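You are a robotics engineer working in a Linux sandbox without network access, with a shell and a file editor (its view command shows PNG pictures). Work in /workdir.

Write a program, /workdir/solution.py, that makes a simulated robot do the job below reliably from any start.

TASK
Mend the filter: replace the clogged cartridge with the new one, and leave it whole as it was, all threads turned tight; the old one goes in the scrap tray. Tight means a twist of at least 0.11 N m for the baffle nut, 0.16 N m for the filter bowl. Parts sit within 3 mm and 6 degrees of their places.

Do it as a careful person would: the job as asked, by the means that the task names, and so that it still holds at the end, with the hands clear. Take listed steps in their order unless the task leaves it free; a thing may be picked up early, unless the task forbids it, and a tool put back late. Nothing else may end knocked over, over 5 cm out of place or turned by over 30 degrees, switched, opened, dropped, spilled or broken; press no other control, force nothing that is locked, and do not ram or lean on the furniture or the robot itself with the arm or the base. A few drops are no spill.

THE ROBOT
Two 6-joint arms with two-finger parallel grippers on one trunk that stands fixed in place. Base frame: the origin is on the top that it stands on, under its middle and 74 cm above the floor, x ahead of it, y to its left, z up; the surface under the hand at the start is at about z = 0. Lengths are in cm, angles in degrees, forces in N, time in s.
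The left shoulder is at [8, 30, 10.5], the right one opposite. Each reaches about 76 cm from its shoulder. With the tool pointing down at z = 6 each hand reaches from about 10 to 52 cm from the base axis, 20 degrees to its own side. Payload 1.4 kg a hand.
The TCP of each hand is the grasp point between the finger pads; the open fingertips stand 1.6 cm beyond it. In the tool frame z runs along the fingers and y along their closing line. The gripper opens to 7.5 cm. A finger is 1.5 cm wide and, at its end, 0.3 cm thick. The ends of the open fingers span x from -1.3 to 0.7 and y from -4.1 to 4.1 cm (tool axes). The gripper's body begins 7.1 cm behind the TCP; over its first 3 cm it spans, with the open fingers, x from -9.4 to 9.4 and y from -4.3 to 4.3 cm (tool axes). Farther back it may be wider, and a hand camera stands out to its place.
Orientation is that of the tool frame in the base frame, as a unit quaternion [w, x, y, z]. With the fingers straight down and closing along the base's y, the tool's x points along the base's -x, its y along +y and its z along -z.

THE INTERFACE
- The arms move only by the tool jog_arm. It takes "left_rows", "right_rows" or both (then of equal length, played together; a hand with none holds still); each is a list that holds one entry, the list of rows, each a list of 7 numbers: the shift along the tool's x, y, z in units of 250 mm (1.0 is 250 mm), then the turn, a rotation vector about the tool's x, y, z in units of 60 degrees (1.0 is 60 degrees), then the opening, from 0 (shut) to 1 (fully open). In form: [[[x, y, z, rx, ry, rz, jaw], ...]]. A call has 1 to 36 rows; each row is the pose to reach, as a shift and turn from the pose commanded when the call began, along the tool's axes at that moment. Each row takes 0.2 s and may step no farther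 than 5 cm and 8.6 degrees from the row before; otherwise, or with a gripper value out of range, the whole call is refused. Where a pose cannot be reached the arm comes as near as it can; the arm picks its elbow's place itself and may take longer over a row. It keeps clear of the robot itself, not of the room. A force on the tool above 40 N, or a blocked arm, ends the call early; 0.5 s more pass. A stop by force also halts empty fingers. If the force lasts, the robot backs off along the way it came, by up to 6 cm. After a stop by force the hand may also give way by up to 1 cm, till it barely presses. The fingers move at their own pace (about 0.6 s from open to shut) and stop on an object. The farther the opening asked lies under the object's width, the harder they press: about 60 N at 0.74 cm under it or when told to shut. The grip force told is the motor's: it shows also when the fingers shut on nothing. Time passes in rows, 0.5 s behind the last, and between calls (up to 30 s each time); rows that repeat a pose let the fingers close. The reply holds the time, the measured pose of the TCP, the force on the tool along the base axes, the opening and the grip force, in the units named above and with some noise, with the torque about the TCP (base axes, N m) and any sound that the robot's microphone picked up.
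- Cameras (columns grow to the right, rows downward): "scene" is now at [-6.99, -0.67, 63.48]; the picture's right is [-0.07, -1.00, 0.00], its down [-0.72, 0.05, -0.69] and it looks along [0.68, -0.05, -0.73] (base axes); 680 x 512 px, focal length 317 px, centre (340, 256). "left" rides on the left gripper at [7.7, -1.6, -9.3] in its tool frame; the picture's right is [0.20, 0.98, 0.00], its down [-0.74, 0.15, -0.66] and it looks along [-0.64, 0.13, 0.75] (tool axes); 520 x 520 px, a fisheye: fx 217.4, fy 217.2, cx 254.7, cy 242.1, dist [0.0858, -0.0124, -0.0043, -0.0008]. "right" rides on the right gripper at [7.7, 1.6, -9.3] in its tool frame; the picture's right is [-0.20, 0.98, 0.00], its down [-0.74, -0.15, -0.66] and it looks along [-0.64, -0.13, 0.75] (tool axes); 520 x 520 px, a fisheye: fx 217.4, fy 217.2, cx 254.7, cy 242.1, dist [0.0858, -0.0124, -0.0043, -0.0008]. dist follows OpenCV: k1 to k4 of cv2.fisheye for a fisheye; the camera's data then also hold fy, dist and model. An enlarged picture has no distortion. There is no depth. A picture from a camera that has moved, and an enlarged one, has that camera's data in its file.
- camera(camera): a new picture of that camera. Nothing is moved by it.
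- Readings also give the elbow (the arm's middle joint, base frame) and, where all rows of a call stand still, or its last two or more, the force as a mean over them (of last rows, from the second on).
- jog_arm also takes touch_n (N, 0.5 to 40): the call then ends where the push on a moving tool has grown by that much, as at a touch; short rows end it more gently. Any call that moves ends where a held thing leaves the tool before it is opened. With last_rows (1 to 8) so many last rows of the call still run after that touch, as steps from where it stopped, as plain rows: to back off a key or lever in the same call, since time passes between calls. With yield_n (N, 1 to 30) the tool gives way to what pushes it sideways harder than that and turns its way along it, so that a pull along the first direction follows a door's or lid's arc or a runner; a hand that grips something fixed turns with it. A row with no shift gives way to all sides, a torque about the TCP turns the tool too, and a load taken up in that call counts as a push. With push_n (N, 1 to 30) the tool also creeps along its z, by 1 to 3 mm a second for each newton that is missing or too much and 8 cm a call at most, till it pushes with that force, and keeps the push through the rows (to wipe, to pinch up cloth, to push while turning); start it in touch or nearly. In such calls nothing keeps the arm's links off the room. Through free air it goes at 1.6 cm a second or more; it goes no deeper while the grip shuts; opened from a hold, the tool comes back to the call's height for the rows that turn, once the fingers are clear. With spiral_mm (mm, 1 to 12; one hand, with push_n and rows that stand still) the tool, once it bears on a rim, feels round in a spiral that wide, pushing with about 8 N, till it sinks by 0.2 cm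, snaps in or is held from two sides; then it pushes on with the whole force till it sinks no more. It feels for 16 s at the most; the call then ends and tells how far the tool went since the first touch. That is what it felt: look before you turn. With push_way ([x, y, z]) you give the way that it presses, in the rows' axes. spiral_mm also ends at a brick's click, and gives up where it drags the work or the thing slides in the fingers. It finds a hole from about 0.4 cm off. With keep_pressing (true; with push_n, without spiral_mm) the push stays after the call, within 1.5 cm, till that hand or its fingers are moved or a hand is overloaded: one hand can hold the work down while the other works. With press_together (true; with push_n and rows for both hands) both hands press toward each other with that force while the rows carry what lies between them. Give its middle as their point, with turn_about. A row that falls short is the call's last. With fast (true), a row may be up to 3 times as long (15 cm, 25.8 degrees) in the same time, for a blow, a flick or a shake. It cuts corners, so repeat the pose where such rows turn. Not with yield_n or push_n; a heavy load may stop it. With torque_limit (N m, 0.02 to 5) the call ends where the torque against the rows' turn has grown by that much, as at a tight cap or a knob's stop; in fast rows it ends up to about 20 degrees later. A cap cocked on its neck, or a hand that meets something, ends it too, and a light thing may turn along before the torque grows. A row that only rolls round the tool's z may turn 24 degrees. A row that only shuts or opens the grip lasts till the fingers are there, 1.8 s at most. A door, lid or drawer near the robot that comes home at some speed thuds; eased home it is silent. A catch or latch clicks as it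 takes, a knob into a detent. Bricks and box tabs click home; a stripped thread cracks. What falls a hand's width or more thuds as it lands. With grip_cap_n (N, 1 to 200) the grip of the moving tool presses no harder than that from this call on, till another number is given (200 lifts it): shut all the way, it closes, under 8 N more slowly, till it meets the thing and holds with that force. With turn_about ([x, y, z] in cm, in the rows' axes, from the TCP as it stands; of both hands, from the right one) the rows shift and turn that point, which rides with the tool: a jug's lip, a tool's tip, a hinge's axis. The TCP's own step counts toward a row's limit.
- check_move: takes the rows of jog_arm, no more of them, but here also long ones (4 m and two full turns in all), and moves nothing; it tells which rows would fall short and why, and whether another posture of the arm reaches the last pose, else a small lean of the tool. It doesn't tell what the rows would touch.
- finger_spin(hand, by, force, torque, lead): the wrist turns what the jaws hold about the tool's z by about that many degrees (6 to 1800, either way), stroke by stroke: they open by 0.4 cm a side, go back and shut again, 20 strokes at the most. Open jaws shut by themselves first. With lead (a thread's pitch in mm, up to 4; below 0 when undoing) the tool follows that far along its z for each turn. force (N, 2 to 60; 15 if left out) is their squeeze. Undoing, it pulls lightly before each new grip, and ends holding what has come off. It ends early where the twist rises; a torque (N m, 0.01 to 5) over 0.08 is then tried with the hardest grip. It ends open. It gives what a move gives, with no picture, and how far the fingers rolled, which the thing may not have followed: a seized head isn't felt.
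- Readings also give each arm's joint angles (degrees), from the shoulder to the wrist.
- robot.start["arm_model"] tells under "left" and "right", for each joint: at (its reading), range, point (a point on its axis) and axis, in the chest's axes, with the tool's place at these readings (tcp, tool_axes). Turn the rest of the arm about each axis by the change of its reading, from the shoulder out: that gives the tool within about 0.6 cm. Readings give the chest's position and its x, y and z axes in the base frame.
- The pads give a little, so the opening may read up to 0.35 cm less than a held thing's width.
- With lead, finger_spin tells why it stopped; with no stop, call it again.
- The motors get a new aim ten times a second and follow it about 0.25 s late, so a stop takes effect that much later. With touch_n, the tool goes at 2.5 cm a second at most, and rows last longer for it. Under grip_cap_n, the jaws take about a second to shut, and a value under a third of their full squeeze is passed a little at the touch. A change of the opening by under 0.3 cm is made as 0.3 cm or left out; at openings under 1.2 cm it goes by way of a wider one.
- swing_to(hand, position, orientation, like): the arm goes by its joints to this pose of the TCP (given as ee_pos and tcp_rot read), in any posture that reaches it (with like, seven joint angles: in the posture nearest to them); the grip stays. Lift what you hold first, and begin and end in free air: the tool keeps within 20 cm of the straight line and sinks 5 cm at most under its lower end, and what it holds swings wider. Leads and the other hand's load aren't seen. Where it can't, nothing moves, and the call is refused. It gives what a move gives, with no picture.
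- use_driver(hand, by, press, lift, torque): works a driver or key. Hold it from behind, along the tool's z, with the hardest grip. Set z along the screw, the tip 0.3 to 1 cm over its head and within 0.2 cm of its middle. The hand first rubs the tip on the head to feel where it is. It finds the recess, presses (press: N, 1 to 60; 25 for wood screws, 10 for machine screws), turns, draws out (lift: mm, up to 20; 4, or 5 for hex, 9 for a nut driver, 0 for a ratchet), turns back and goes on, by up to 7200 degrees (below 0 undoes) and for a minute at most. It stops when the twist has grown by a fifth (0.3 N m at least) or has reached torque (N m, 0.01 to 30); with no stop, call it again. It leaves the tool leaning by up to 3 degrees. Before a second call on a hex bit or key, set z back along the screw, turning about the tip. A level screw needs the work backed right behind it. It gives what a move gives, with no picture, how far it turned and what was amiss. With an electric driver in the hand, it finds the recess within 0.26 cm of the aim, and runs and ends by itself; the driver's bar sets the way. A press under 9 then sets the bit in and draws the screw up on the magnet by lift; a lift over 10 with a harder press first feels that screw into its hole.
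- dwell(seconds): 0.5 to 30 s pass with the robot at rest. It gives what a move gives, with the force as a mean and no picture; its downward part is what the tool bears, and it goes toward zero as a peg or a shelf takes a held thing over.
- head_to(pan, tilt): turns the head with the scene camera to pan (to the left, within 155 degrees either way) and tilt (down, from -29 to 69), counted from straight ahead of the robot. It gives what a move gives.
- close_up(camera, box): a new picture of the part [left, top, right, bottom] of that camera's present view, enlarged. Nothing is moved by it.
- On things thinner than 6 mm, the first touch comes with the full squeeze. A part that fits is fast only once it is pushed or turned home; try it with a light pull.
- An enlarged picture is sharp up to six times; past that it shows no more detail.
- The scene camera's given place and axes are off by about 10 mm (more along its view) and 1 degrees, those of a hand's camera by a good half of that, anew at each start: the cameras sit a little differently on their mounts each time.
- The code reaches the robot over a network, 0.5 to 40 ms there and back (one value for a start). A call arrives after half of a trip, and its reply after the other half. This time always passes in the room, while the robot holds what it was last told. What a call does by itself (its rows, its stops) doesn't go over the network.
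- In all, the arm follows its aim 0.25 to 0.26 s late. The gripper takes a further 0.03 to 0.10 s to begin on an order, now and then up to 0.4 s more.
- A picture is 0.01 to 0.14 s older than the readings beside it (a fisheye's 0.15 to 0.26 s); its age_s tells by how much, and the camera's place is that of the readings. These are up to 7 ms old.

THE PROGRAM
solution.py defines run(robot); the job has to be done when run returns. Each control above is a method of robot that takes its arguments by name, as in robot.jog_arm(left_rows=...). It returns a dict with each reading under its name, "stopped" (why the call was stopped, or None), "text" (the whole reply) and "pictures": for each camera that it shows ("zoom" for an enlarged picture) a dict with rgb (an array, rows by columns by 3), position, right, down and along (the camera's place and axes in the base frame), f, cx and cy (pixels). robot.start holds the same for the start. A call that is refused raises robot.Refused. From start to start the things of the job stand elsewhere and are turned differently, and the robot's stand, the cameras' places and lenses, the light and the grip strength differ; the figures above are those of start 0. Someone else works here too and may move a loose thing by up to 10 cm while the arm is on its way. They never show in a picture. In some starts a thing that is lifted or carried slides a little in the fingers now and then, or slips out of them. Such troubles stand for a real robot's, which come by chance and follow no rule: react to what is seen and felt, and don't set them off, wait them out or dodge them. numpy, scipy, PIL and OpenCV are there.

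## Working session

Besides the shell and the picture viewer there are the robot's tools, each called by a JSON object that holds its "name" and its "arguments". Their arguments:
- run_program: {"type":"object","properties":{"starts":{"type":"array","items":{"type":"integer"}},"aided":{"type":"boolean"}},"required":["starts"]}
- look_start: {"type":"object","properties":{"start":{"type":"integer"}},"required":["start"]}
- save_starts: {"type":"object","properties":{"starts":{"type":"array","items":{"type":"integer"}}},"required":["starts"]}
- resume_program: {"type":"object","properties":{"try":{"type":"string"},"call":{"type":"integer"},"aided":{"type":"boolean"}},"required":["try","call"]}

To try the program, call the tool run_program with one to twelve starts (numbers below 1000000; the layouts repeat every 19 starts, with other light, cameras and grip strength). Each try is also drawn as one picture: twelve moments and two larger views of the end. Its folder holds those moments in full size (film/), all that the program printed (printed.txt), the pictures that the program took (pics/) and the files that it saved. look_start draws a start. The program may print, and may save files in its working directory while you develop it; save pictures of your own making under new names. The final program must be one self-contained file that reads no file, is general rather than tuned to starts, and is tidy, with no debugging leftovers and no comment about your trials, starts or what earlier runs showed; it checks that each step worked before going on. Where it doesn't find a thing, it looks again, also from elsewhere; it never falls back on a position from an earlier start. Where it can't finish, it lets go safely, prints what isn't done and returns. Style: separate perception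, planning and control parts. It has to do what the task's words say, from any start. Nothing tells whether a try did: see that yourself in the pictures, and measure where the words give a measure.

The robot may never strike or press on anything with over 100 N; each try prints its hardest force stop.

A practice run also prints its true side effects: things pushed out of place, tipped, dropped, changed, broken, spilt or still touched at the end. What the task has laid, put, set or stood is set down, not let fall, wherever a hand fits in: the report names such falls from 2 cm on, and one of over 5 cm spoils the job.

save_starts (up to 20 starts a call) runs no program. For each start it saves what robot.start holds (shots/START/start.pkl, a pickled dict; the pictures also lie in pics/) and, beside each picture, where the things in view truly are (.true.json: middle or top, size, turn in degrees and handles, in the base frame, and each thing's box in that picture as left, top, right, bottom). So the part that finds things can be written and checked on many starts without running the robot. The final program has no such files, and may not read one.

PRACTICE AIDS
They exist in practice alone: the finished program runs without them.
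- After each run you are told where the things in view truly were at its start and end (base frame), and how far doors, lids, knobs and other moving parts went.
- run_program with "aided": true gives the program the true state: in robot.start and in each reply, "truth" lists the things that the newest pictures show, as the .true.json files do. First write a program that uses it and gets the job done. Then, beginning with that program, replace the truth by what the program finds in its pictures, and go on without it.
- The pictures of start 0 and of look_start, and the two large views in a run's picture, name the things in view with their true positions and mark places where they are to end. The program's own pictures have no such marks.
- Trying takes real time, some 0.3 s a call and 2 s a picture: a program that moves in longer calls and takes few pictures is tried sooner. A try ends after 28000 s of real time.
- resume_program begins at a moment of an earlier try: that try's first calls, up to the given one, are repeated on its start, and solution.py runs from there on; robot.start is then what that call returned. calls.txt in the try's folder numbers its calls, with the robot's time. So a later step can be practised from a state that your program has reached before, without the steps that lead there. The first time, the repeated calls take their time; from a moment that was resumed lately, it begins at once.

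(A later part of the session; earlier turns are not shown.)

```bash
cd /workdir; cat src/f_job.py
```

```text
@dataclass(frozen=True)
class Thread:
    pitch: float
    turns: float
    torque: float       # N m to tighten it with, well above the least that counts as tight

    def lead(self, degrees):
        return self.pitch * degrees / 360


THREADS = {BOWL: Thread(0.2, 3, 0.28), NUT: Thread(0.1, 6, 0.2)}
STROKE = 120
NIPPLE = (13.5, 0.3, 1.6)       # the height, and the least and greatest width, of the bowl's drain nipple


def rest_height(part):
    """The height of a part's foot when it is laid on the filter and not yet screwed down."""
    thread = THREADS.get(part)
    return part.seat + (thread.pitch * thread.turns if thread else 0.0)


class Job:
    """The steps of the job, each with its check."""

    def __init__(self, robot):
        self.link = Link(robot)
        self.scene = Scene()
        self.hands = {}
        self.active = None
        self.undone = {part: 0.0 for part in THREADS}

    # ---- getting about

    def prepare(self):
        view = View(self.link.robot.start["pictures"]["scene"])
        pan, tilt = self.link.readings["head pan, tilt"]
        for turn in (10, -10, 0, None):
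            self.board = find_board(view)
            if self.board is not None:
                break
            if turn is None:
                raise Trouble("the service board is not to be seen")
            self.link.call("head_to", pan=pan + turn, tilt=tilt + 5)
            view = View(self.link.picture("scene"))
        self.scene_error = inverse(view.told) @ self.board @ view.pose
        self.hands = {side: Hand(self.link, side, self.board) for side in ("left", "right")}
        self.planner = Planner(self.scene, {side: hand.arm for side, hand in self.hands.items()})
        for hand in reversed(self.hands.values()):
            self.calibrate(hand)
        view.board_colour = view.measure_board_colour()
        for thing in (TRAY, NEW):
            self.find(thing, view)

    def calibrate(self, hand):
        """Finds the camera's place on the hand, then the hand's place over the board."""
        sign = 1 if hand.side == "left" else -1
        hand.move(tool_pose(hand.pose()[:3, 3] + (-3, 0, 8), 0, 25))
        for yaw, lean in ((0, 60), (25, 60), (-25, 45), (0, 25), (-25, 25)):
            hand.move(tool_pose(transform(hand.from_base, (37, sign * 30, 30)), sign * yaw, lean))
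            if hand.calibrate_mount():
                break
        self.use(hand)
        for x, y, yaw in ((-13, 15, 0), (-10, 10, -20), (-13, 8, 0), (-8, 15, -30)):
            hand.move(tool_pose((x, sign * y, 18), sign * yaw, 18))
            hand.look()
            if hand.error.fixes:
                return
        raise Trouble(f"the {hand.side} camera does not see the board")

    def use(self, hand):
        """Sends the hand that worked last out of the way, unless it is this one."""
        if self.active not in (hand, None):
            idle = self.active
            sign = 1 if idle.side == "left" else -1
            self.travel(idle, tool_pose(transform(idle.from_base, (30, sign * 37, 23)), 0, 28))
        self.active = hand

    def travel(self, hand, goal):
        for _ in range(2):
            if not hand.move(*self.scene.route(hand.shape(), hand.pose(), goal))["stopped"]:
                return
            hand.move(raised(hand.pose(), 2))
        raise Setback(f"the {hand.side} hand met something on its way")

    # ---- finding things

    def scene_view(self):
        view = View(self.link.picture("scene"))
        view.pose = expected = inverse(self.board) @ view.told @ self.scene_error
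        if locate_camera(view, 8) is None:
            view.pose = expected
        view.board_colour = view.measure_board_colour()
        return view

    def lookouts(self):
        """Views of the board from one place after another."""
        self.use(None)
        yield self.scene_view()
        for (side, sign), x in product((("left", 1), ("right", -1)), (0, -10)):
            hand = self.hands[side]
            self.use(hand)
            spot = np.array([x, sign * 13, 19])
            self.travel(hand, tool_pose(spot, hand.arm.heading(spot), 28))
            yield hand.look()

    def search(self, thing, view):
        """Looks for a thing all over a view and notes where it is."""
        step = 1.0 if thing is TRAY else 0.5
        spots = plane_grid((0, 0), 13, 28, BOARD_TOP, step).reshape(-1, 3)
        spots = spots[np.abs(spots[:, :2]).max(axis=1) > 2.5 + min(thing.radius, 3)]
        spots[np.any(np.abs(spots[:, :2]) > BOARD_HALF, axis=1), 2] = 0
        stances = [upright((0, 0, 0), yaw) for yaw in (range(0, 180, 15) if thing is TRAY else [0])]
        place, score = search_part(view, thing, stances, spots)
        debug_fit("search", self, thing, place, score, view)
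        if score > thing.score:
            self.scene.loose[thing] = place
        return score > thing.score

    def find(self, thing, view):
        if not any(self.search(thing, view) for view in chain([view], self.lookouts())):
            raise Trouble(f"the {thing.name} is not to be found")

    def confirm(self, thing, view, foot=None):
        """Checks that a thing is where it is expected, and notes its exact place."""
        expected = self.scene.pose_of(thing).copy()
        if foot is not None:
            expected[2, 3] = foot
        place, score = fit_part(view, thing, expected, level_spans(thing, expected, 1.0))
        debug_fit("confirm", self, thing, place, score, view)
        if score < thing.score:
            return False
        if thing in self.scene.mounted:
            self.scene.axis = place[:3, 3] * (1, 1, 0)
        else:
            self.scene.loose[thing] = place
        return True

    def check_hold(self, hand):
        """Looks how the held part sits in the fingers, in case it has slid."""
        part, view = hand.load, hand.view(HOLD_BOX)
        record("holdfish", self, hand.look(), part=part.name, expected=hand.pose() @ hand.hold, tool=hand.pose())
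        view.pose = hand.pose() @ hand.mount
        expected = hand.pose() @ hand.hold
        place, score = fit_part(view, part, expected, (1, 0.25, 1.2, 2, 20, 0), (0, 0, part.hold), edges=0.85)
        debug_hold(self, hand, view, expected, place, score)

    # ---- taking and leaving parts

    def hover_pose(self, part, tool):
        """The tool pose raised so that the open fingers clear the part, or the whole filter."""
        top = self.scene.top() if part in self.scene.mounted else self.scene.loose[part][2, 3] + part.height
        return raised(tool, top + HOVER + 1.7 - tool[2, 3])

    def reach_for(self, part, destination):
        """Brings the open fingers of a fitting hand round the part; returns that hand and the hold."""
        for _ in range(5):
            foot = self.scene.pose_of(part)[:3, 3]
            merit, side, lean = self.planner.choose(part, [foot] if destination is None else [foot, destination])
            if merit < -0.2:
                raise Trouble(f"no hand can get at the {part.name}")
            hand, hold = self.hands[side], nominal_hold(part, lean)
            yaw = self.planner.best_yaw(side, part, hold, foot)[1]
            debug("PLAN", part.name, side, "lean", lean, "yaw %.0f merit %.2f" % (yaw, merit))
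            self.use(hand)
            hand.opening = opening_for(part)
            self.travel(hand, self.hover_pose(part, holding(hold, foot, yaw)))
            view = hand.look()
            if not self.confirm(part, view):
                if part in self.scene.mounted:
                    raise Trouble(f"the {part.name} is not on the filter")
                self.find(part, view)
                continue
            tool = holding(hold, self.scene.pose_of(part)[:3, 3], yaw)
            hand.settle(self.hover_pose(part, tool), 0.15)
            if hand.approach(tool):
                raise Setback(f"the fingers met something beside the {part.name}")
            self.confirm(part, hand.look())
            hand.settle(holding(hold, self.scene.pose_of(part)[:3, 3], yaw))
            return hand, hold
        raise Trouble(f"the {part.name} does not stay where it is seen")

    def withdraw(self, hand, part):
        hand.release(opening_for(part))
        hand.move(self.hover_pose(part, hand.pose()), stride=1.2)

    def set_down(self, hand, foot):
        """Stands the held part on the board or in the tray."""
        part = hand.load
        yaw = self.planner.best_yaw(hand.side, part, hand.hold, foot)[1]
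        self.travel(hand, holding(hand.hold, foot + (HOVER + 2.5 * (part is OLD)) * UP, yaw))
        self.check_hold(hand)
        if part is OLD:
            view = hand.look()
            view.hide(transform(hand.pose() @ hand.hold, part.rims()))
            self.confirm(TRAY, view)
            foot = self.planner.tray_spot()
        hand.settle(holding(hand.hold, (*foot[:2], hand.foot()[2]), yaw), 0.2)
        if not hand.approach(holding(hand.hold, foot + 0.3 * UP, yaw)):
            hand.creep(holding(hand.hold, foot - 0.8 * UP, yaw))
        debug("set down at %.2f" % (hand.foot()[2] - foot[2]))
        self.scene.loose[part] = upright((*hand.foot()[:2], foot[2]))
        self.withdraw(hand, part)
        self.confirm(part, hand.look())

    def comes_off(self, hand):
        """Lifts the held part a little and looks whether the filter's head stays down."""
        before, start = hand.look(), hand.pose()
        hand.move(raised(start, 0.7), stride=0.25)
        rise = head_rise(before, hand.look())
        debug_rise(self, rise)
        if rise > 0.25:
            hand.move(start, stride=0.15)
        return rise <= 0.25

    def lift_off(self, hand):
        part = hand.load
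        self.scene.mounted.remove(part)
        hand.move(raised(hand.pose(), self.scene.top() + HOVER - hand.foot()[2]), stride=1.0)

    def take_off(self, part):
        """Takes the outermost part off the filter and parks it, or leaves it in the tray."""
        hand, hold = self.reach_for(part, self.planner.tray_spot() if part is OLD else None)
        if part in THREADS:
            self.unscrew(hand, part, hold)
        else:
            hand.grasp(part, hold)
            if not self.comes_off(hand):
                raise Trouble(f"the {part.name} does not come off")
        self.lift_off(hand)
        self.set_down(hand, self.planner.tray_spot() if part is OLD else self.planner.parking_spot(hand.side, part, hold))

    def put_on(self, part):
        """Fetches a part, sets it on the filter and makes it fast."""
        hand, hold = self.reach_for(part, self.scene.axis + rest_height(part) * UP)
        hand.grasp(part, hold)
        del self.scene.loose[part]
        hand.move(raised(hand.pose(), HOVER), stride=0.5)
        self.check_hold(hand)
        yaw = hand.arm.heading(self.scene.axis)
        self.travel(hand, holding(hold, self.scene.axis + (self.scene.top() + HOVER) * UP, yaw))
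        self.check_hold(hand)
        self.seat(hand, yaw)
        self.scene.mounted.append(part)
        if part in THREADS:
            self.screw_on(hand)
        elif part is GUARD:
            self.click_on(hand)
        self.withdraw(hand, part)
        self.confirm(part, hand.look())

    def seat(self, hand, yaw):
        """Lowers the held part over the filter, trying a little aside where it catches."""
        part = hand.load
        rest = rest_height(part)
        for reach, bearing in [(0, 0)] + list(product((0.12, 0.25), range(0, 360, 60))):
            axis = transform(upright(self.scene.axis, yaw + bearing), (reach, 0, 0))
            hand.settle(holding(hand.hold, axis + hand.foot()[2] * UP, yaw), 0.05)
            if hand.foot()[2] < rest + 1 or not hand.approach(holding(hand.hold, axis + (rest + 0.8) * UP, yaw)):
                hand.creep(holding(hand.hold, axis + (rest - 0.8) * UP, yaw))
            debug_seat(self, hand, reach, bearing, rest)
            if hand.foot()[2] < rest + (0.33 if part is NUT else 0.45):
                return
            hand.move(raised(hand.pose(), 0.5), stride=0.3)
        raise Trouble(f"the {part.name} does not go on")

    # ---- threads

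    def turn(self, hand, hold, yaw, foot, **options):
        """Turns the tool about the filter's axis to a yaw, while the part's foot goes to a height."""
        start = np.array([yaw_of(hand.pose()), (hand.pose() @ hold)[2, 3]])
        steps = np.linspace(start, (yaw, foot), int(abs(yaw - start[0]) / 7) + 2)[1:]
        return hand.move(*[holding(hold, self.scene.axis + z * UP, angle) for angle, z in steps], **options)

    def regrip(self, hand, part, hold, yaw, foot, look):
        hand.release(part.width + 1.2)
        self.turn(hand, hold, yaw, foot)
        if look:
            self.confirm(part, hand.look(), foot)
            hand.settle(holding(hold, self.scene.axis + foot * UP, yaw))
        hand.grasp(part, hold)

    def unscrew(self, hand, part, hold):
        """Turns the part off its thread stroke by stroke and ends holding it."""
        thread, middle = THREADS[part], hand.arm.heading(self.scene.axis)
        due = 360 * thread.turns + 150

        def foot():
            return min(part.seat + thread.lead(self.undone[part]), rest_height(part))

        for stroke in range(int(6 * thread.turns) + 6):
            self.regrip(hand, part, hold, middle - STROKE / 2, foot(), look=stroke % 6 < 2)
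            is_last = self.undone[part] + STROKE / 2 >= due
            sweep = STROKE / 2 if is_last else STROKE
            self.undone[part] += sweep
            self.turn(hand, hold, middle - STROKE / 2 + sweep, foot())
            if stroke % 6 == 0:
                hand.look()
            if is_last:
                if self.comes_off(hand):
                    return
                due = self.undone[part] + 300
        raise Trouble(f"the {part.name} does not come off its thread")

    def screw_on(self, hand):
        """Turns the held part down its thread till it is tight."""
        part, hold = hand.load, hand.hold
        thread, middle = THREADS[part], hand.arm.heading(self.scene.axis)
        turned, drag = 0.0, []

        def foot(more=0.0):
            return max(rest_height(part) - thread.lead(turned + more), part.seat)

        for stroke in range(int(3 * thread.turns) + 6):
            if stroke:
                self.regrip(hand, part, hold, middle + STROKE / 2, foot(), look=stroke % 6 == 1)
            start = yaw_of(hand.pose())
            reply = self.turn(hand, hold, middle - STROKE / 2, foot(STROKE) - 0.05, torque_limit=thread.torque / 2)
            twist = hand.reading("torque")[2]
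            if drag and (reply["stopped"] or twist - np.median(drag) > thread.torque / 2):
                if self.tighten(hand, middle - STROKE / 2 - 10, np.median(drag) + thread.torque):
                    debug("TIGHT after %.0f" % (turned + start - yaw_of(hand.pose())), np.round(drag, 2))
                    return
            else:
                drag.append(twist)
            turned += start - yaw_of(hand.pose())
            if stroke == 0:
                hand.look()
        raise Trouble(f"the {part.name} does not get tight")

    def tighten(self, hand, last_yaw, twist):
        """Turns on in small steps till the wrist feels this twist; false if the stroke ends first."""
        foot = hand.foot()[2]
        for yaw in np.arange(yaw_of(hand.pose()) - 3, last_yaw, -3):
            hand.move(holding(hand.hold, self.scene.axis + foot * UP, yaw), loaded=True)
            if hand.reading("torque")[2] > twist:
                return True
        return False

    # ---- the guard's catch

    def close_in(self, hand, grip, standoff):
        """Brings a hand from the side to a grip given for a filter whose axis is at the origin."""
        for back, rise in ((standoff + 3, 6), (standoff, 1)):
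            goal = raised(pose(self.scene.axis) @ grip @ pose((0, 0, -back)), rise)
            self.travel(hand, goal) if rise > 1 else hand.move(goal)
            self.confirm(GUARD, hand.look())
        if hand.approach(pose(self.scene.axis) @ grip):
            raise Setback("the fingers met the filter on their way in")
        self.confirm(GUARD, hand.look())
        hand.settle(pose(self.scene.axis) @ grip, 0.1)

    def unlatch_guard(self):
        """One hand holds the filter down by its nipple while the other pulls the guard out of its catch."""
        puller, holder = self.hands["left"], self.hands["right"]
        self.use(holder)
        holder.opening = 3.0
        self.close_in(holder, tool_pose(NIPPLE[0] * UP, 110, 72) @ pose((0, 0, -0.3)), 3)
        if not NIPPLE[1] < holder.set_jaws(0, 25) < NIPPLE[2]:
            raise Setback("the fingers missed the nipple")
        puller.opening = FULL_OPENING
        self.close_in(puller, tool_pose((GUARD.seat + 4.5) * UP, -70, 58), 5)
        puller.set_jaws(0)
        grips = {hand: hand.read_pose() for hand in (puller, holder)}
        for pull in np.arange(3, 42, 2.5):
            reply = self.link.jog({puller: [puller.pressing(grips[puller], -pull)],
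                                   holder: [holder.pressing(grips[holder], pull + 2)]})
            if "heard: pop" in reply["text"] or reply["stopped"]:
                break
        self.link.jog({hand: [nudged(hand.aim, difference(grip, hand.aim) * k / 10) for k in range(1, 11)]
                       for hand, grip in grips.items()})
        for hand, opening in ((puller, FULL_OPENING), (holder, 3.0)):
            hand.release(opening)
            hand.move(raised(hand.pose() @ pose((0, 0, -5)), 1), raised(hand.pose() @ pose((0, 0, -8)), 6))

    def click_on(self, hand):
        """Presses the guard down, harder and harder, till its catch is heard."""
        hand.set_jaws(0)
        start = hand.aim = hand.read_pose()
        for push in np.arange(3, 50, 2):
            reply = self.link.jog({hand: [hand.pressing(start, push)]})
            if "heard: snap" in reply["text"] or reply["stopped"]:
                break
        self.link.jog({hand: line(hand.aim, start, 0.2)})
        if "heard: snap" not in reply["text"]:
            raise Trouble("the bowl guard does not click on")


def run(robot):
    job = Job(robot)
    debug_begin(job)
    try:
        work(job)
    except Trouble as trouble:
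        debug_trouble(job, trouble)
    debug_end(job)


def work(job):
    job.prepare()
    job.unlatch_guard()
    for part in (GUARD, BOWL, NUT, OLD):
        debug_step(job, "take_off", part)
        job.take_off(part)
    for part in (NEW, NUT, BOWL, GUARD):
        debug_step(job, "put_on", part)
        job.put_on(part)
    job.use(None)
    debug_step(job, "end", None)
```

```bash
cd /workdir; cat src/b_view.py src/c_part.py
```

```text
# -------------------------------------------------------------- perception

class View:
    """A picture with its camera's model and pose."""

    def __init__(self, picture, camera_pose=None):
        self.rgb = picture["rgb"]
        self.focal = np.array([picture["f"], picture.get("fy", picture["f"])])
        self.centre = np.array([picture["cx"], picture["cy"]]) - 0.5
        self.dist = picture.get("dist")
        axes = np.array([picture["right"], picture["down"], picture["along"]]).T
        self.told = pose(picture["position"], Rotation.from_matrix(axes).as_matrix())
        self.pose = self.told if camera_pose is None else camera_pose
        self.smooth = gaussian_filter(self.rgb.astype(np.float32), (0.8, 0.8, 0)) + 4
        self.hidden = cv2.dilate(np.uint8(self.smooth.max(axis=-1) < 10), np.ones((7, 7))) > 0
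        self.board_colour = None

    def pixels(self, in_camera):
        if self.dist is None:
            flat = in_camera[..., :2] / np.maximum(in_camera[..., 2:], 1e-3)
        else:
            radius = np.hypot(in_camera[..., 0], in_camera[..., 1]) + 1e-9
            angle = np.arctan2(radius, in_camera[..., 2])
            bend = np.polyval([*self.dist[::-1], 1.0], np.minimum(angle, 1.4) ** 2)
            flat = in_camera[..., :2] * (angle * bend / radius)[..., None]
        return flat * self.focal + self.centre

    def project(self, points, camera_pose=None):
        camera_pose = self.pose if camera_pose is None else camera_pose
        return self.pixels(transform(inverse(camera_pose), points))

    def sample(self, pixels):
        """Smoothed colours at these pixels; black outside the picture."""
        where = [pixels[..., 1], pixels[..., 0]]
        return np.stack([map_coordinates(self.smooth[..., c], where, order=1, cval=4.0)
                         for c in range(3)], axis=-1)

    def hide(self, points):
        """Leaves what lies behind the hull of these points out of all fits."""
        pixels = np.int32(np.round(np.clip(self.project(points), -4000, 4000)))
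        self.hidden |= cv2.fillConvexPoly(np.zeros(self.hidden.shape, np.uint8), cv2.convexHull(pixels), 1) > 0

    def hide_fingers(self, tool, opening):
        for side in (-1, 1):
            sections = [[(x, side * (opening / 2 + y), z) for x in (back, 0.8) for y in (-0.05, thick)]
                        for z, back, thick in FINGER_SECTIONS]
            for near, far in zip(sections, sections[1:]):
                self.hide(transform(tool, near + far))

    def measure_board_colour(self):
        pixels = self.project(plane_grid((0, 0), 10, 24, BOARD_TOP, 1.0).reshape(-1, 3))
        is_open = map_coordinates(self.hidden, pixels.T[::-1], order=0, cval=1) == 0
        return np.median(self.sample(pixels[is_open]), axis=0)

    @cached_property
    def tones(self):
        """How light and how warm each pixel is, compared with the board; NaN where hidden."""
        colours = self.smooth / self.board_colour
        tones = np.float32(np.stack([np.log(colours).mean(axis=-1), warmth(colours)], axis=-1))
        tones[self.hidden] = np.nan
        return tones

    def resample(self, points):
        """The picture as it falls on a grid of points."""
        pixels = self.project(points).astype(np.float32)
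        return cv2.remap(self.smooth, pixels[..., 0], pixels[..., 1], cv2.INTER_LINEAR,
                         borderValue=(4, 4, 4))


def warmth(colours):
    """About 0 on the board, below -0.4 on the blue table, above 0.7 on the yellow tray."""
    return np.log(colours[..., 0] / colours[..., 2])


def plane_grid(centre, half_x, half_y, height, step):
    x, y = np.meshgrid(np.arange(-half_x, half_x + step / 2, step),
                       np.arange(-half_y, half_y + step / 2, step), indexing="ij")
    return np.stack([centre[0] + x, centre[1] + y, np.full_like(x, height)], axis=-1)


def rectangle(half, height, step):
    """Points along the sides of a level rectangle, and the outward direction at each."""
    points, outward = [], []
    for axis, sign in product((0, 1), (-1, 1)):
        along = np.arange(-half[1 - axis] + step, half[1 - axis] - 0.8 * step, step)
        side = np.full((len(along), 3), height)
        side[:, axis], side[:, 1 - axis] = sign * half[axis], along
        points.append(side)
        outward.append(np.tile(sign * np.eye(3)[axis], (len(along), 1)))
    return np.vstack(points), np.vstack(outward)


def image_normals(view, points, outward, tangents):
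    """Where edge points fall in the picture, and the outward normal of the edge there."""
    pixels = view.project(points)
    along = unit(view.project(points + 0.01 * tangents) - pixels)
    normals = np.c_[along[:, 1], -along[:, 0]]
    away = ((view.project(points + 0.01 * outward) - pixels) * normals).sum(axis=1)
    return pixels, normals * np.where(away < 0, -1.0, 1.0)[:, None]


def peak_offsets(strength, offsets):
    """For each row: the offset of its highest peak, between samples, and that peak's height."""
    rows = np.arange(len(strength))
    best = strength[:, 1:-1].argmax(axis=1) + 1
    before, top, after = (strength[rows, best + k] for k in (-1, 0, 1))
    shift = 0.5 * (before - after) / np.minimum(before - 2 * top + after, -1e-6)
    is_peak = (before > 0) & (after > 0) & (top >= before) & (top >= after)
    return offsets[best] + np.clip(shift, -1, 1) * (offsets[1] - offsets[0]), top * is_peak


def robust_step(residuals, size, scale, stiffness):
    """One Gauss-Newton step that discounts outliers; also the residuals and the information."""
    now = residuals(np.zeros(size))
    slopes = np.array([(residuals(1e-4 * e) - now) / 1e-4 for e in np.eye(size)]).T
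    weights = 1 / (1 + (now / scale) ** 2)
    information = slopes.T @ (slopes * weights[:, None]) + np.diag(stiffness)
    return -np.linalg.solve(information, slopes.T @ (weights * now)), now, information


def locate_camera(view, reach):
    """Sets the view's pose from the board's edges, sought up to reach pixels away.

    Returns the covariance of that pose, or None if the edges were not found.
    """
    points, outward = rectangle(BOARD_HALF, BOARD_TOP, 0.5)
    tangents = np.cross(UP, outward)
    spans = [span for span in (36, 24, 14, 8) if span <= reach] + [5, 3, 3]
    for span in spans:
        pixels, normals = image_normals(view, points, outward, tangents)
        offsets = np.arange(-span - 4, span + 4.1, 0.5)
        colours = view.sample(pixels[:, None] + offsets[:, None] * normals[:, None])
        tint, lit = warmth(colours), colours.max(axis=-1) > 22
        inner, outer = tint[:, :-12], tint[:, 12:]
        is_rim = ((inner > -0.25) & (inner < 0.5) & (outer < inner - 0.22)
                  & lit[:, :-12] & lit[:, 12:])
        fall = (colours[:, 5:-7, 0] - colours[:, 7:-5, 0]) * is_rim
        found, height = peak_offsets(fall, offsets[6:-6])
        seen = height > 4
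        if seen.sum() < 40:
            return None
        targets = (pixels + found[:, None] * normals)[seen]

        def misses(step):
            moved = view.project(points[seen], nudged(view.pose, step))
            return ((moved - targets) * normals[seen]).sum(axis=1)

        for scale in (span / 2, span / 4, span / 8):
            step, miss, information = robust_step(misses, 6, scale, [1] * 3 + [100] * 3)
            view.pose = nudged(view.pose, step)
    if (np.abs(miss) < 0.5).sum() < max(40, 0.6 * seen.sum()):
        return None
    return 0.3 ** 2 * np.linalg.inv(information)


def find_board(view):
    """The board's pose in the robot's base frame, from a picture of the scene camera."""
    step, centre = 0.5, (36.0, 0.0)
    tint = np.clip(warmth(view.resample(plane_grid(centre, 40, 60, BOARD_TOP, step))), -0.5, -0.1)
    points, outward = rectangle(BOARD_HALF, BOARD_TOP, 0.5)
    best = (-np.inf, None)
    for yaw in np.arange(-30, 31, 3):
        turn = rotation(np.radians(yaw) * UP)
        kernel = np.zeros((101, 131), np.float32)
        for side in (-1, 1):
            cells = np.round((points + side * outward) @ turn.T / step).astype(int)
            np.add.at(kernel, (cells[:, 0] + 50, cells[:, 1] + 65), -side)
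        score = cv2.filter2D(tint, -1, kernel)
        i, j = np.unravel_index(score.argmax(), score.shape)
        if score[i, j] > best[0]:
            best = (score[i, j], pose([centre[0] - 40 + i * step, -60 + j * step, 0], turn))
    view.pose = inverse(best[1]) @ view.told
    if locate_camera(view, 14) is None:
        return None
    tilted = view.told @ inverse(view.pose)
    sight = tilted[:3, 3] - view.told[:3, 3]
    foot = view.told[:3, 3] - sight * view.told[2, 3] / sight[2]
    return pose(foot, rotation(np.arctan2(tilted[1, 0], tilted[0, 0]) * UP))


def find_camera_mount(view):
    """The hand camera's pose on the tool, from the tips of the open fingers.

    The view's pose must be the nominal mount.  Returns None if the tips do not agree.
    """
    camera, middle = view.pose[:3, 3], FINGERTIP * [1, 0, 1]
    across = np.array([0.0, 1.0, 0.0])
    onward = np.cross(across, unit((middle - camera) * [1, 0, 1]))
    a, b = np.meshgrid(np.arange(-256, 256) * 0.025, np.arange(80, -88, -1) * 0.025)
    grid = middle + a[..., None] * across + b[..., None] * onward
    brightness = view.resample(grid).max(axis=-1)
    sights = []
    for half in (np.s_[:, :256], np.s_[:, 256:]):
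        patch = brightness[half]
        level = (np.percentile(patch[-25:], 12) + np.median(patch[:70])) / 2
        for _ in range(2):
            dark = cv2.morphologyEx(np.uint8(patch < level), cv2.MORPH_OPEN, np.ones((5, 5)))
            count, labels = cv2.connectedComponents(dark)
            sizes = np.bincount(labels[-1], minlength=count)[1:]
            if not sizes.any():
                return None
            rows, columns = np.nonzero(labels == sizes.argmax() + 1)
            top = rows.min()
            tip, shank = rows < top + 8, (rows > top + 10) & (rows < top + 25)
            column = int(columns[tip].mean())
            if top < 15 or not shank.any() or not 15 <= column <= 240:
                return None
            level = (np.median(patch[rows[shank], columns[shank]])
                     + np.median(patch[top - 14:top - 5, column - 15:column + 15])) / 2
        sights.append(unit(grid[half][rows[tip], columns[tip]].mean(axis=0) - camera))
    tips = [FINGERTIP * [1, -1, 1], FINGERTIP]
    crosswise = [np.eye(3) - np.outer(sight, sight) for sight in sights]
    place = np.linalg.solve(sum(crosswise), sum(m @ tip for m, tip in zip(crosswise, tips)))
    if np.linalg.norm(crosswise[0] @ (place - tips[0])) > 0.09 or np.linalg.norm(place - camera) > 3:
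        return None
    return pose(place, view.pose[:3, :3])



# A tone: how light and how warm a surface is beside the board, and the spread of each.
BLUE = (-0.55, -0.8, 0.3, 0.25)
CLEAR = (0.0, -0.26, 0.3, 0.1)
BLACK = (-1.15, -0.42, 0.3, 0.3)
BROWN = (-0.65, 0.25, 0.35, 0.15)
WHITE = (0.4, -0.08, 0.3, 0.06)
YELLOW = (-0.35, 0.8, 0.6, 0.28)
ANY = (0.0, 0.0, np.inf, np.inf)
EDGE_CONTRAST = (0.1, 0.06)


@dataclass(frozen=True, eq=False)
class Part:
    """A round part: cylinders (radius, foot, top, tone) on its own z axis, and how it is held."""
    name: str
    cylinders: tuple
    seat: float             # the height of its foot in the finished filter
    hold: float             # how far above its foot it is gripped
    depth: float            # how far beyond the TCP the fingers take it
    width: float            # the opening that the gripper reads on it
    squeeze: float          # N
    score: float            # the least outline score at which it counts as seen
    bore: float = 0.0       # the radius of a hole in its top that shows as an edge

    @property
    def radius(self):
        return max(cylinder[0] for cylinder in self.cylinders)

    @property
    def height(self):
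        return max(cylinder[2] for cylinder in self.cylinders)

    def rims(self):
        """Points round the foot and the top of each cylinder."""
        angles = np.linspace(0, 2 * np.pi, 12, endpoint=False)
        return np.array([(radius * np.cos(angle), radius * np.sin(angle), height)
                         for radius, foot, top, _ in self.cylinders for height in (foot, top) for angle in angles])

    def distance(self, points):
        beyond = np.c_[np.hypot(points[:, 0], points[:, 1]), np.abs(points[:, 2] - self.height / 2)]
        return box_distance(beyond - (self.radius, self.height / 2))

    def outline(self, eyes):
        """The silhouette seen from each eye: points, the outward directions, the tones inside."""
        points, outward, tones = [], [], []
        bearing = np.arctan2(eyes[:, 1:2], eyes[:, 0:1])
        distance, level = np.hypot(eyes[:, 1:2], eyes[:, 0:1]), eyes[:, 2:]
        spread = np.linspace(-0.94, 0.94, 14)

        def add(radius, angles, heights, sideways, upward, tone):
            angles, heights, upward = np.broadcast_arrays(bearing + angles, heights, upward)
            cos, sin = np.cos(angles), np.sin(angles)
            points.append(np.stack([radius * cos, radius * sin, heights], axis=-1))
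            outward.append(np.stack([sideways * cos, sideways * sin, upward], axis=-1))
            tones.extend([tone] * angles.shape[1])

        for radius, foot, top, tone in self.cylinders:
            graze = np.arccos(np.minimum(radius / distance, 0.999))
            count = int(np.clip(5 * (top - foot) / radius, 1, 12))
            for side in (-1, 1):
                add(radius, side * graze, foot + (top - foot) * (np.arange(count) + 0.5) / count, 1, 0, tone)
            for height, upward in ((foot, -1), (top, 1)):
                if height in (0, self.height):
                    is_cap_seen = upward * (level - height) > 0
                    angles = np.where(is_cap_seen, np.pi + spread * (np.pi - graze), spread * graze)
                    add(radius, angles, height, 1, upward, tone)
        add(radius, spread * graze, self.height, 1, -1, ANY)
        if self.bore:
            add(self.bore, np.linspace(0, 2 * np.pi, 14, endpoint=False), self.height, -1, 0, tone)
        return np.concatenate(points, axis=1), np.concatenate(outward, axis=1), np.array(tones)


class Tray:
    """The scrap tray, an open box with its long side along its own x."""
    name = "scrap tray"
    height = TRAY_HEIGHT
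    radius = TRAY_HALF[0]
    score = 0.5

    @staticmethod
    def rims():
        return np.vstack([rectangle(TRAY_HALF, height, 0.7)[0] for height in (0.0, TRAY_HEIGHT)])

    @staticmethod
    def distance(points):
        from_wall = np.abs(box_distance(np.abs(points[:, :2]) - TRAY_HALF) + 0.15) - 0.15
        return box_distance(np.c_[from_wall, points[:, 2] - TRAY_HEIGHT])

    @staticmethod
    def outline(eyes):
        points, outward = rectangle(TRAY_HALF, 0.0, 1.0)
        is_far = ((eyes[:, None] - points) * outward).sum(axis=-1, keepdims=True) < 0
        points = points + np.where(is_far, TRAY_HEIGHT * UP, -0.3 * outward)
        return points, outward + (2 * is_far - 1) * UP, np.tile(YELLOW, (len(outward), 1))


GUARD = Part("bowl guard", ((2.6, 0.0, 5.8, BLUE),),
             seat=5.0, hold=4.6, depth=0.0, width=5.1, squeeze=30, score=0.3)
BOWL = Part("filter bowl", ((1.97, 0.0, 0.6, CLEAR), (2.2, 0.6, 6.3, CLEAR),
                            (0.66, 8.15, 8.6, BLACK), (0.38, 8.6, 9.4, BLACK)),
            seat=4.3, hold=4.2, depth=0.0, width=4.3, squeeze=25, score=0.25)
NUT = Part("baffle nut", ((1.6, 0.0, 0.3, BLACK), (1.22, 0.3, 1.5, BLACK)),
           seat=8.3, hold=1.15, depth=1.1, width=2.4, squeeze=28, score=0.3)
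OLD = Part("clogged cartridge", ((1.3, 0.0, 3.4, BROWN),),
           seat=4.9, hold=2.3, depth=0.6, width=2.55, squeeze=15, score=0.25)
NEW = Part("new cartridge", ((1.3, 0.0, 3.4, WHITE),),
           seat=4.9, hold=2.3, depth=0.6, width=2.55, squeeze=15, score=0.28, bore=0.75)
TRAY = Tray()


def outline_scores(view, part, poses, gap, edges=0.0):
    """For each pose of the part: how well its outline shows, from -1 to 1.

    The tones are compared gap centimetres inside and outside the outline.  edges is the
    share that any edge along the outline earns, whatever its tones.
    """
    to_camera = inverse(view.pose) @ poses
    turns, shifts = to_camera[:, :3, :3], to_camera[:, :3, 3]
    points, outward, tones = part.outline(-np.einsum("nij,ni->nj", turns, shifts))
    points = points @ turns.transpose(0, 2, 1) + shifts[:, None]
    outward, sight = outward @ turns.transpose(0, 2, 1), unit(points)
    outward = unit(outward - sight * (outward * sight).sum(axis=-1, keepdims=True))

    def tones_at(direction):
        pixels = np.float32(view.pixels(points + gap * direction))
        return cv2.remap(view.tones, pixels, None, cv2.INTER_LINEAR, borderValue=(np.nan, np.nan))

    def unlikeness(seen):
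        return np.minimum(np.linalg.norm((seen - tones[:, :2]) / tones[:, 2:], axis=-1), 3.0)

    inside, outside = tones_at(-outward), tones_at(outward)
    contrast = np.tanh(unlikeness(outside) - unlikeness(inside))
    if edges:
        along = np.cross(sight, outward)
        across, lengthwise = (np.linalg.norm(change / EDGE_CONTRAST, axis=-1)
                              for change in (outside - inside, tones_at(along) - tones_at(-along)))
        sharpness = (across - lengthwise) / (across + 1)
        contrast = (1 - edges) * contrast + edges * sharpness
    return np.nansum(contrast, axis=1) / np.maximum(np.isfinite(contrast).sum(axis=1), 0.6 * len(tones))


def fit_part(view, part, start, spans, pivot=(0, 0, 0), edges=0.4):
    """The pose near start where the part's outline shows best, and its score.

    spans tells how far it may lie off along its own axes and be turned about them.
    """
    spans = np.array(spans, float)
    lever = np.array([1, 1, 1, *[np.radians(max(part.height / 2, part.radius))] * 3])
    pixel = np.linalg.norm(start[:3, 3] - view.pose[:3, 3]) / view.focal[0]
    finest = max(0.05, 0.02 * part.radius, 1.3 * pixel)
    chance = np.random.default_rng(0)
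    steps = np.vstack([0 * spans, chance.uniform(-1, 1, (300 * np.count_nonzero(spans), 6)) * spans])
    for gap in np.maximum([0.2, 0.15, 0.11, 0.08, 0.06, 0, 0, 0], finest):
        poses = np.tile(np.eye(4), (len(steps), 1, 1))
        poses[:, :3, :3] = Rotation.from_rotvec(steps[:, 3:], degrees=True).as_matrix()
        poses[:, :3, 3] = steps[:, :3] + pivot - poses[:, :3, :3] @ pivot
        poses = start @ poses
        scores = outline_scores(view, part, poses, gap, edges)
        order = np.argsort(-scores)
        best = steps[order[:24]]
        scatter = np.cov(best.T) + np.diag((spans > 0) * (0.15 * gap / lever) ** 2)
        fresh = best[chance.integers(0, 12, 300)] + chance.multivariate_normal(np.zeros(6), scatter, 300)
        steps = np.vstack([best, 0 * spans, np.clip(fresh, -spans, spans)])
    return poses[order[0]], scores[order[0]]


def search_part(view, part, stances, spots):
    """The best pose of the part in one of these stances on one of these spots, and its score."""
    candidates = []
    for stance in stances:
        poses = np.tile(stance, (len(spots), 1, 1))
        poses[:, :3, 3] += spots
        scores = outline_scores(view, part, poses, 0.25 * np.sqrt(part.radius))
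        candidates += [(scores[k], poses[k]) for k in np.argsort(-scores)[:4]]
    candidates.sort(key=lambda candidate: -candidate[0])
    fits = [fit_part(view, part, start, level_spans(part, start, 0.6)) for _, start in candidates[:4]]
    return max(fits, key=lambda fit: fit[1])


def level_spans(part, part_pose, shift):
    """The spans of a fit in which the part only slides and turns on what it rests on."""
    upward = np.abs(part_pose[2, :3]) > 0.7
    shows_turn = part is TRAY or not upward[2]
    return [*(shift * ~upward), *(12 * upward * shows_turn)]


def head_rise(before, after):
    """How far the filter's head has risen between two pictures of one camera."""
    angles = np.linspace(-1.2, 1.2, 90) + np.arctan2(before.pose[1, 3], before.pose[0, 3])
    ring = np.c_[np.cos(angles), np.sin(angles), 0 * angles]
    ring *= 2.6 / np.abs(ring).max(axis=1, keepdims=True)
    wall = ring[:, None] + np.linspace(2.7, 4.4, 24)[:, None] * UP

    def texture(view, rise):
        light = np.log(view.resample(wall + rise * UP).sum(axis=-1))
        return unit((light - light.mean(axis=1, keepdims=True)).ravel())

    rises = np.arange(-0.3, 1.0, 0.025)
    return rises[np.argmax([texture(before, 0) @ texture(after, rise) for rise in rises])]
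```

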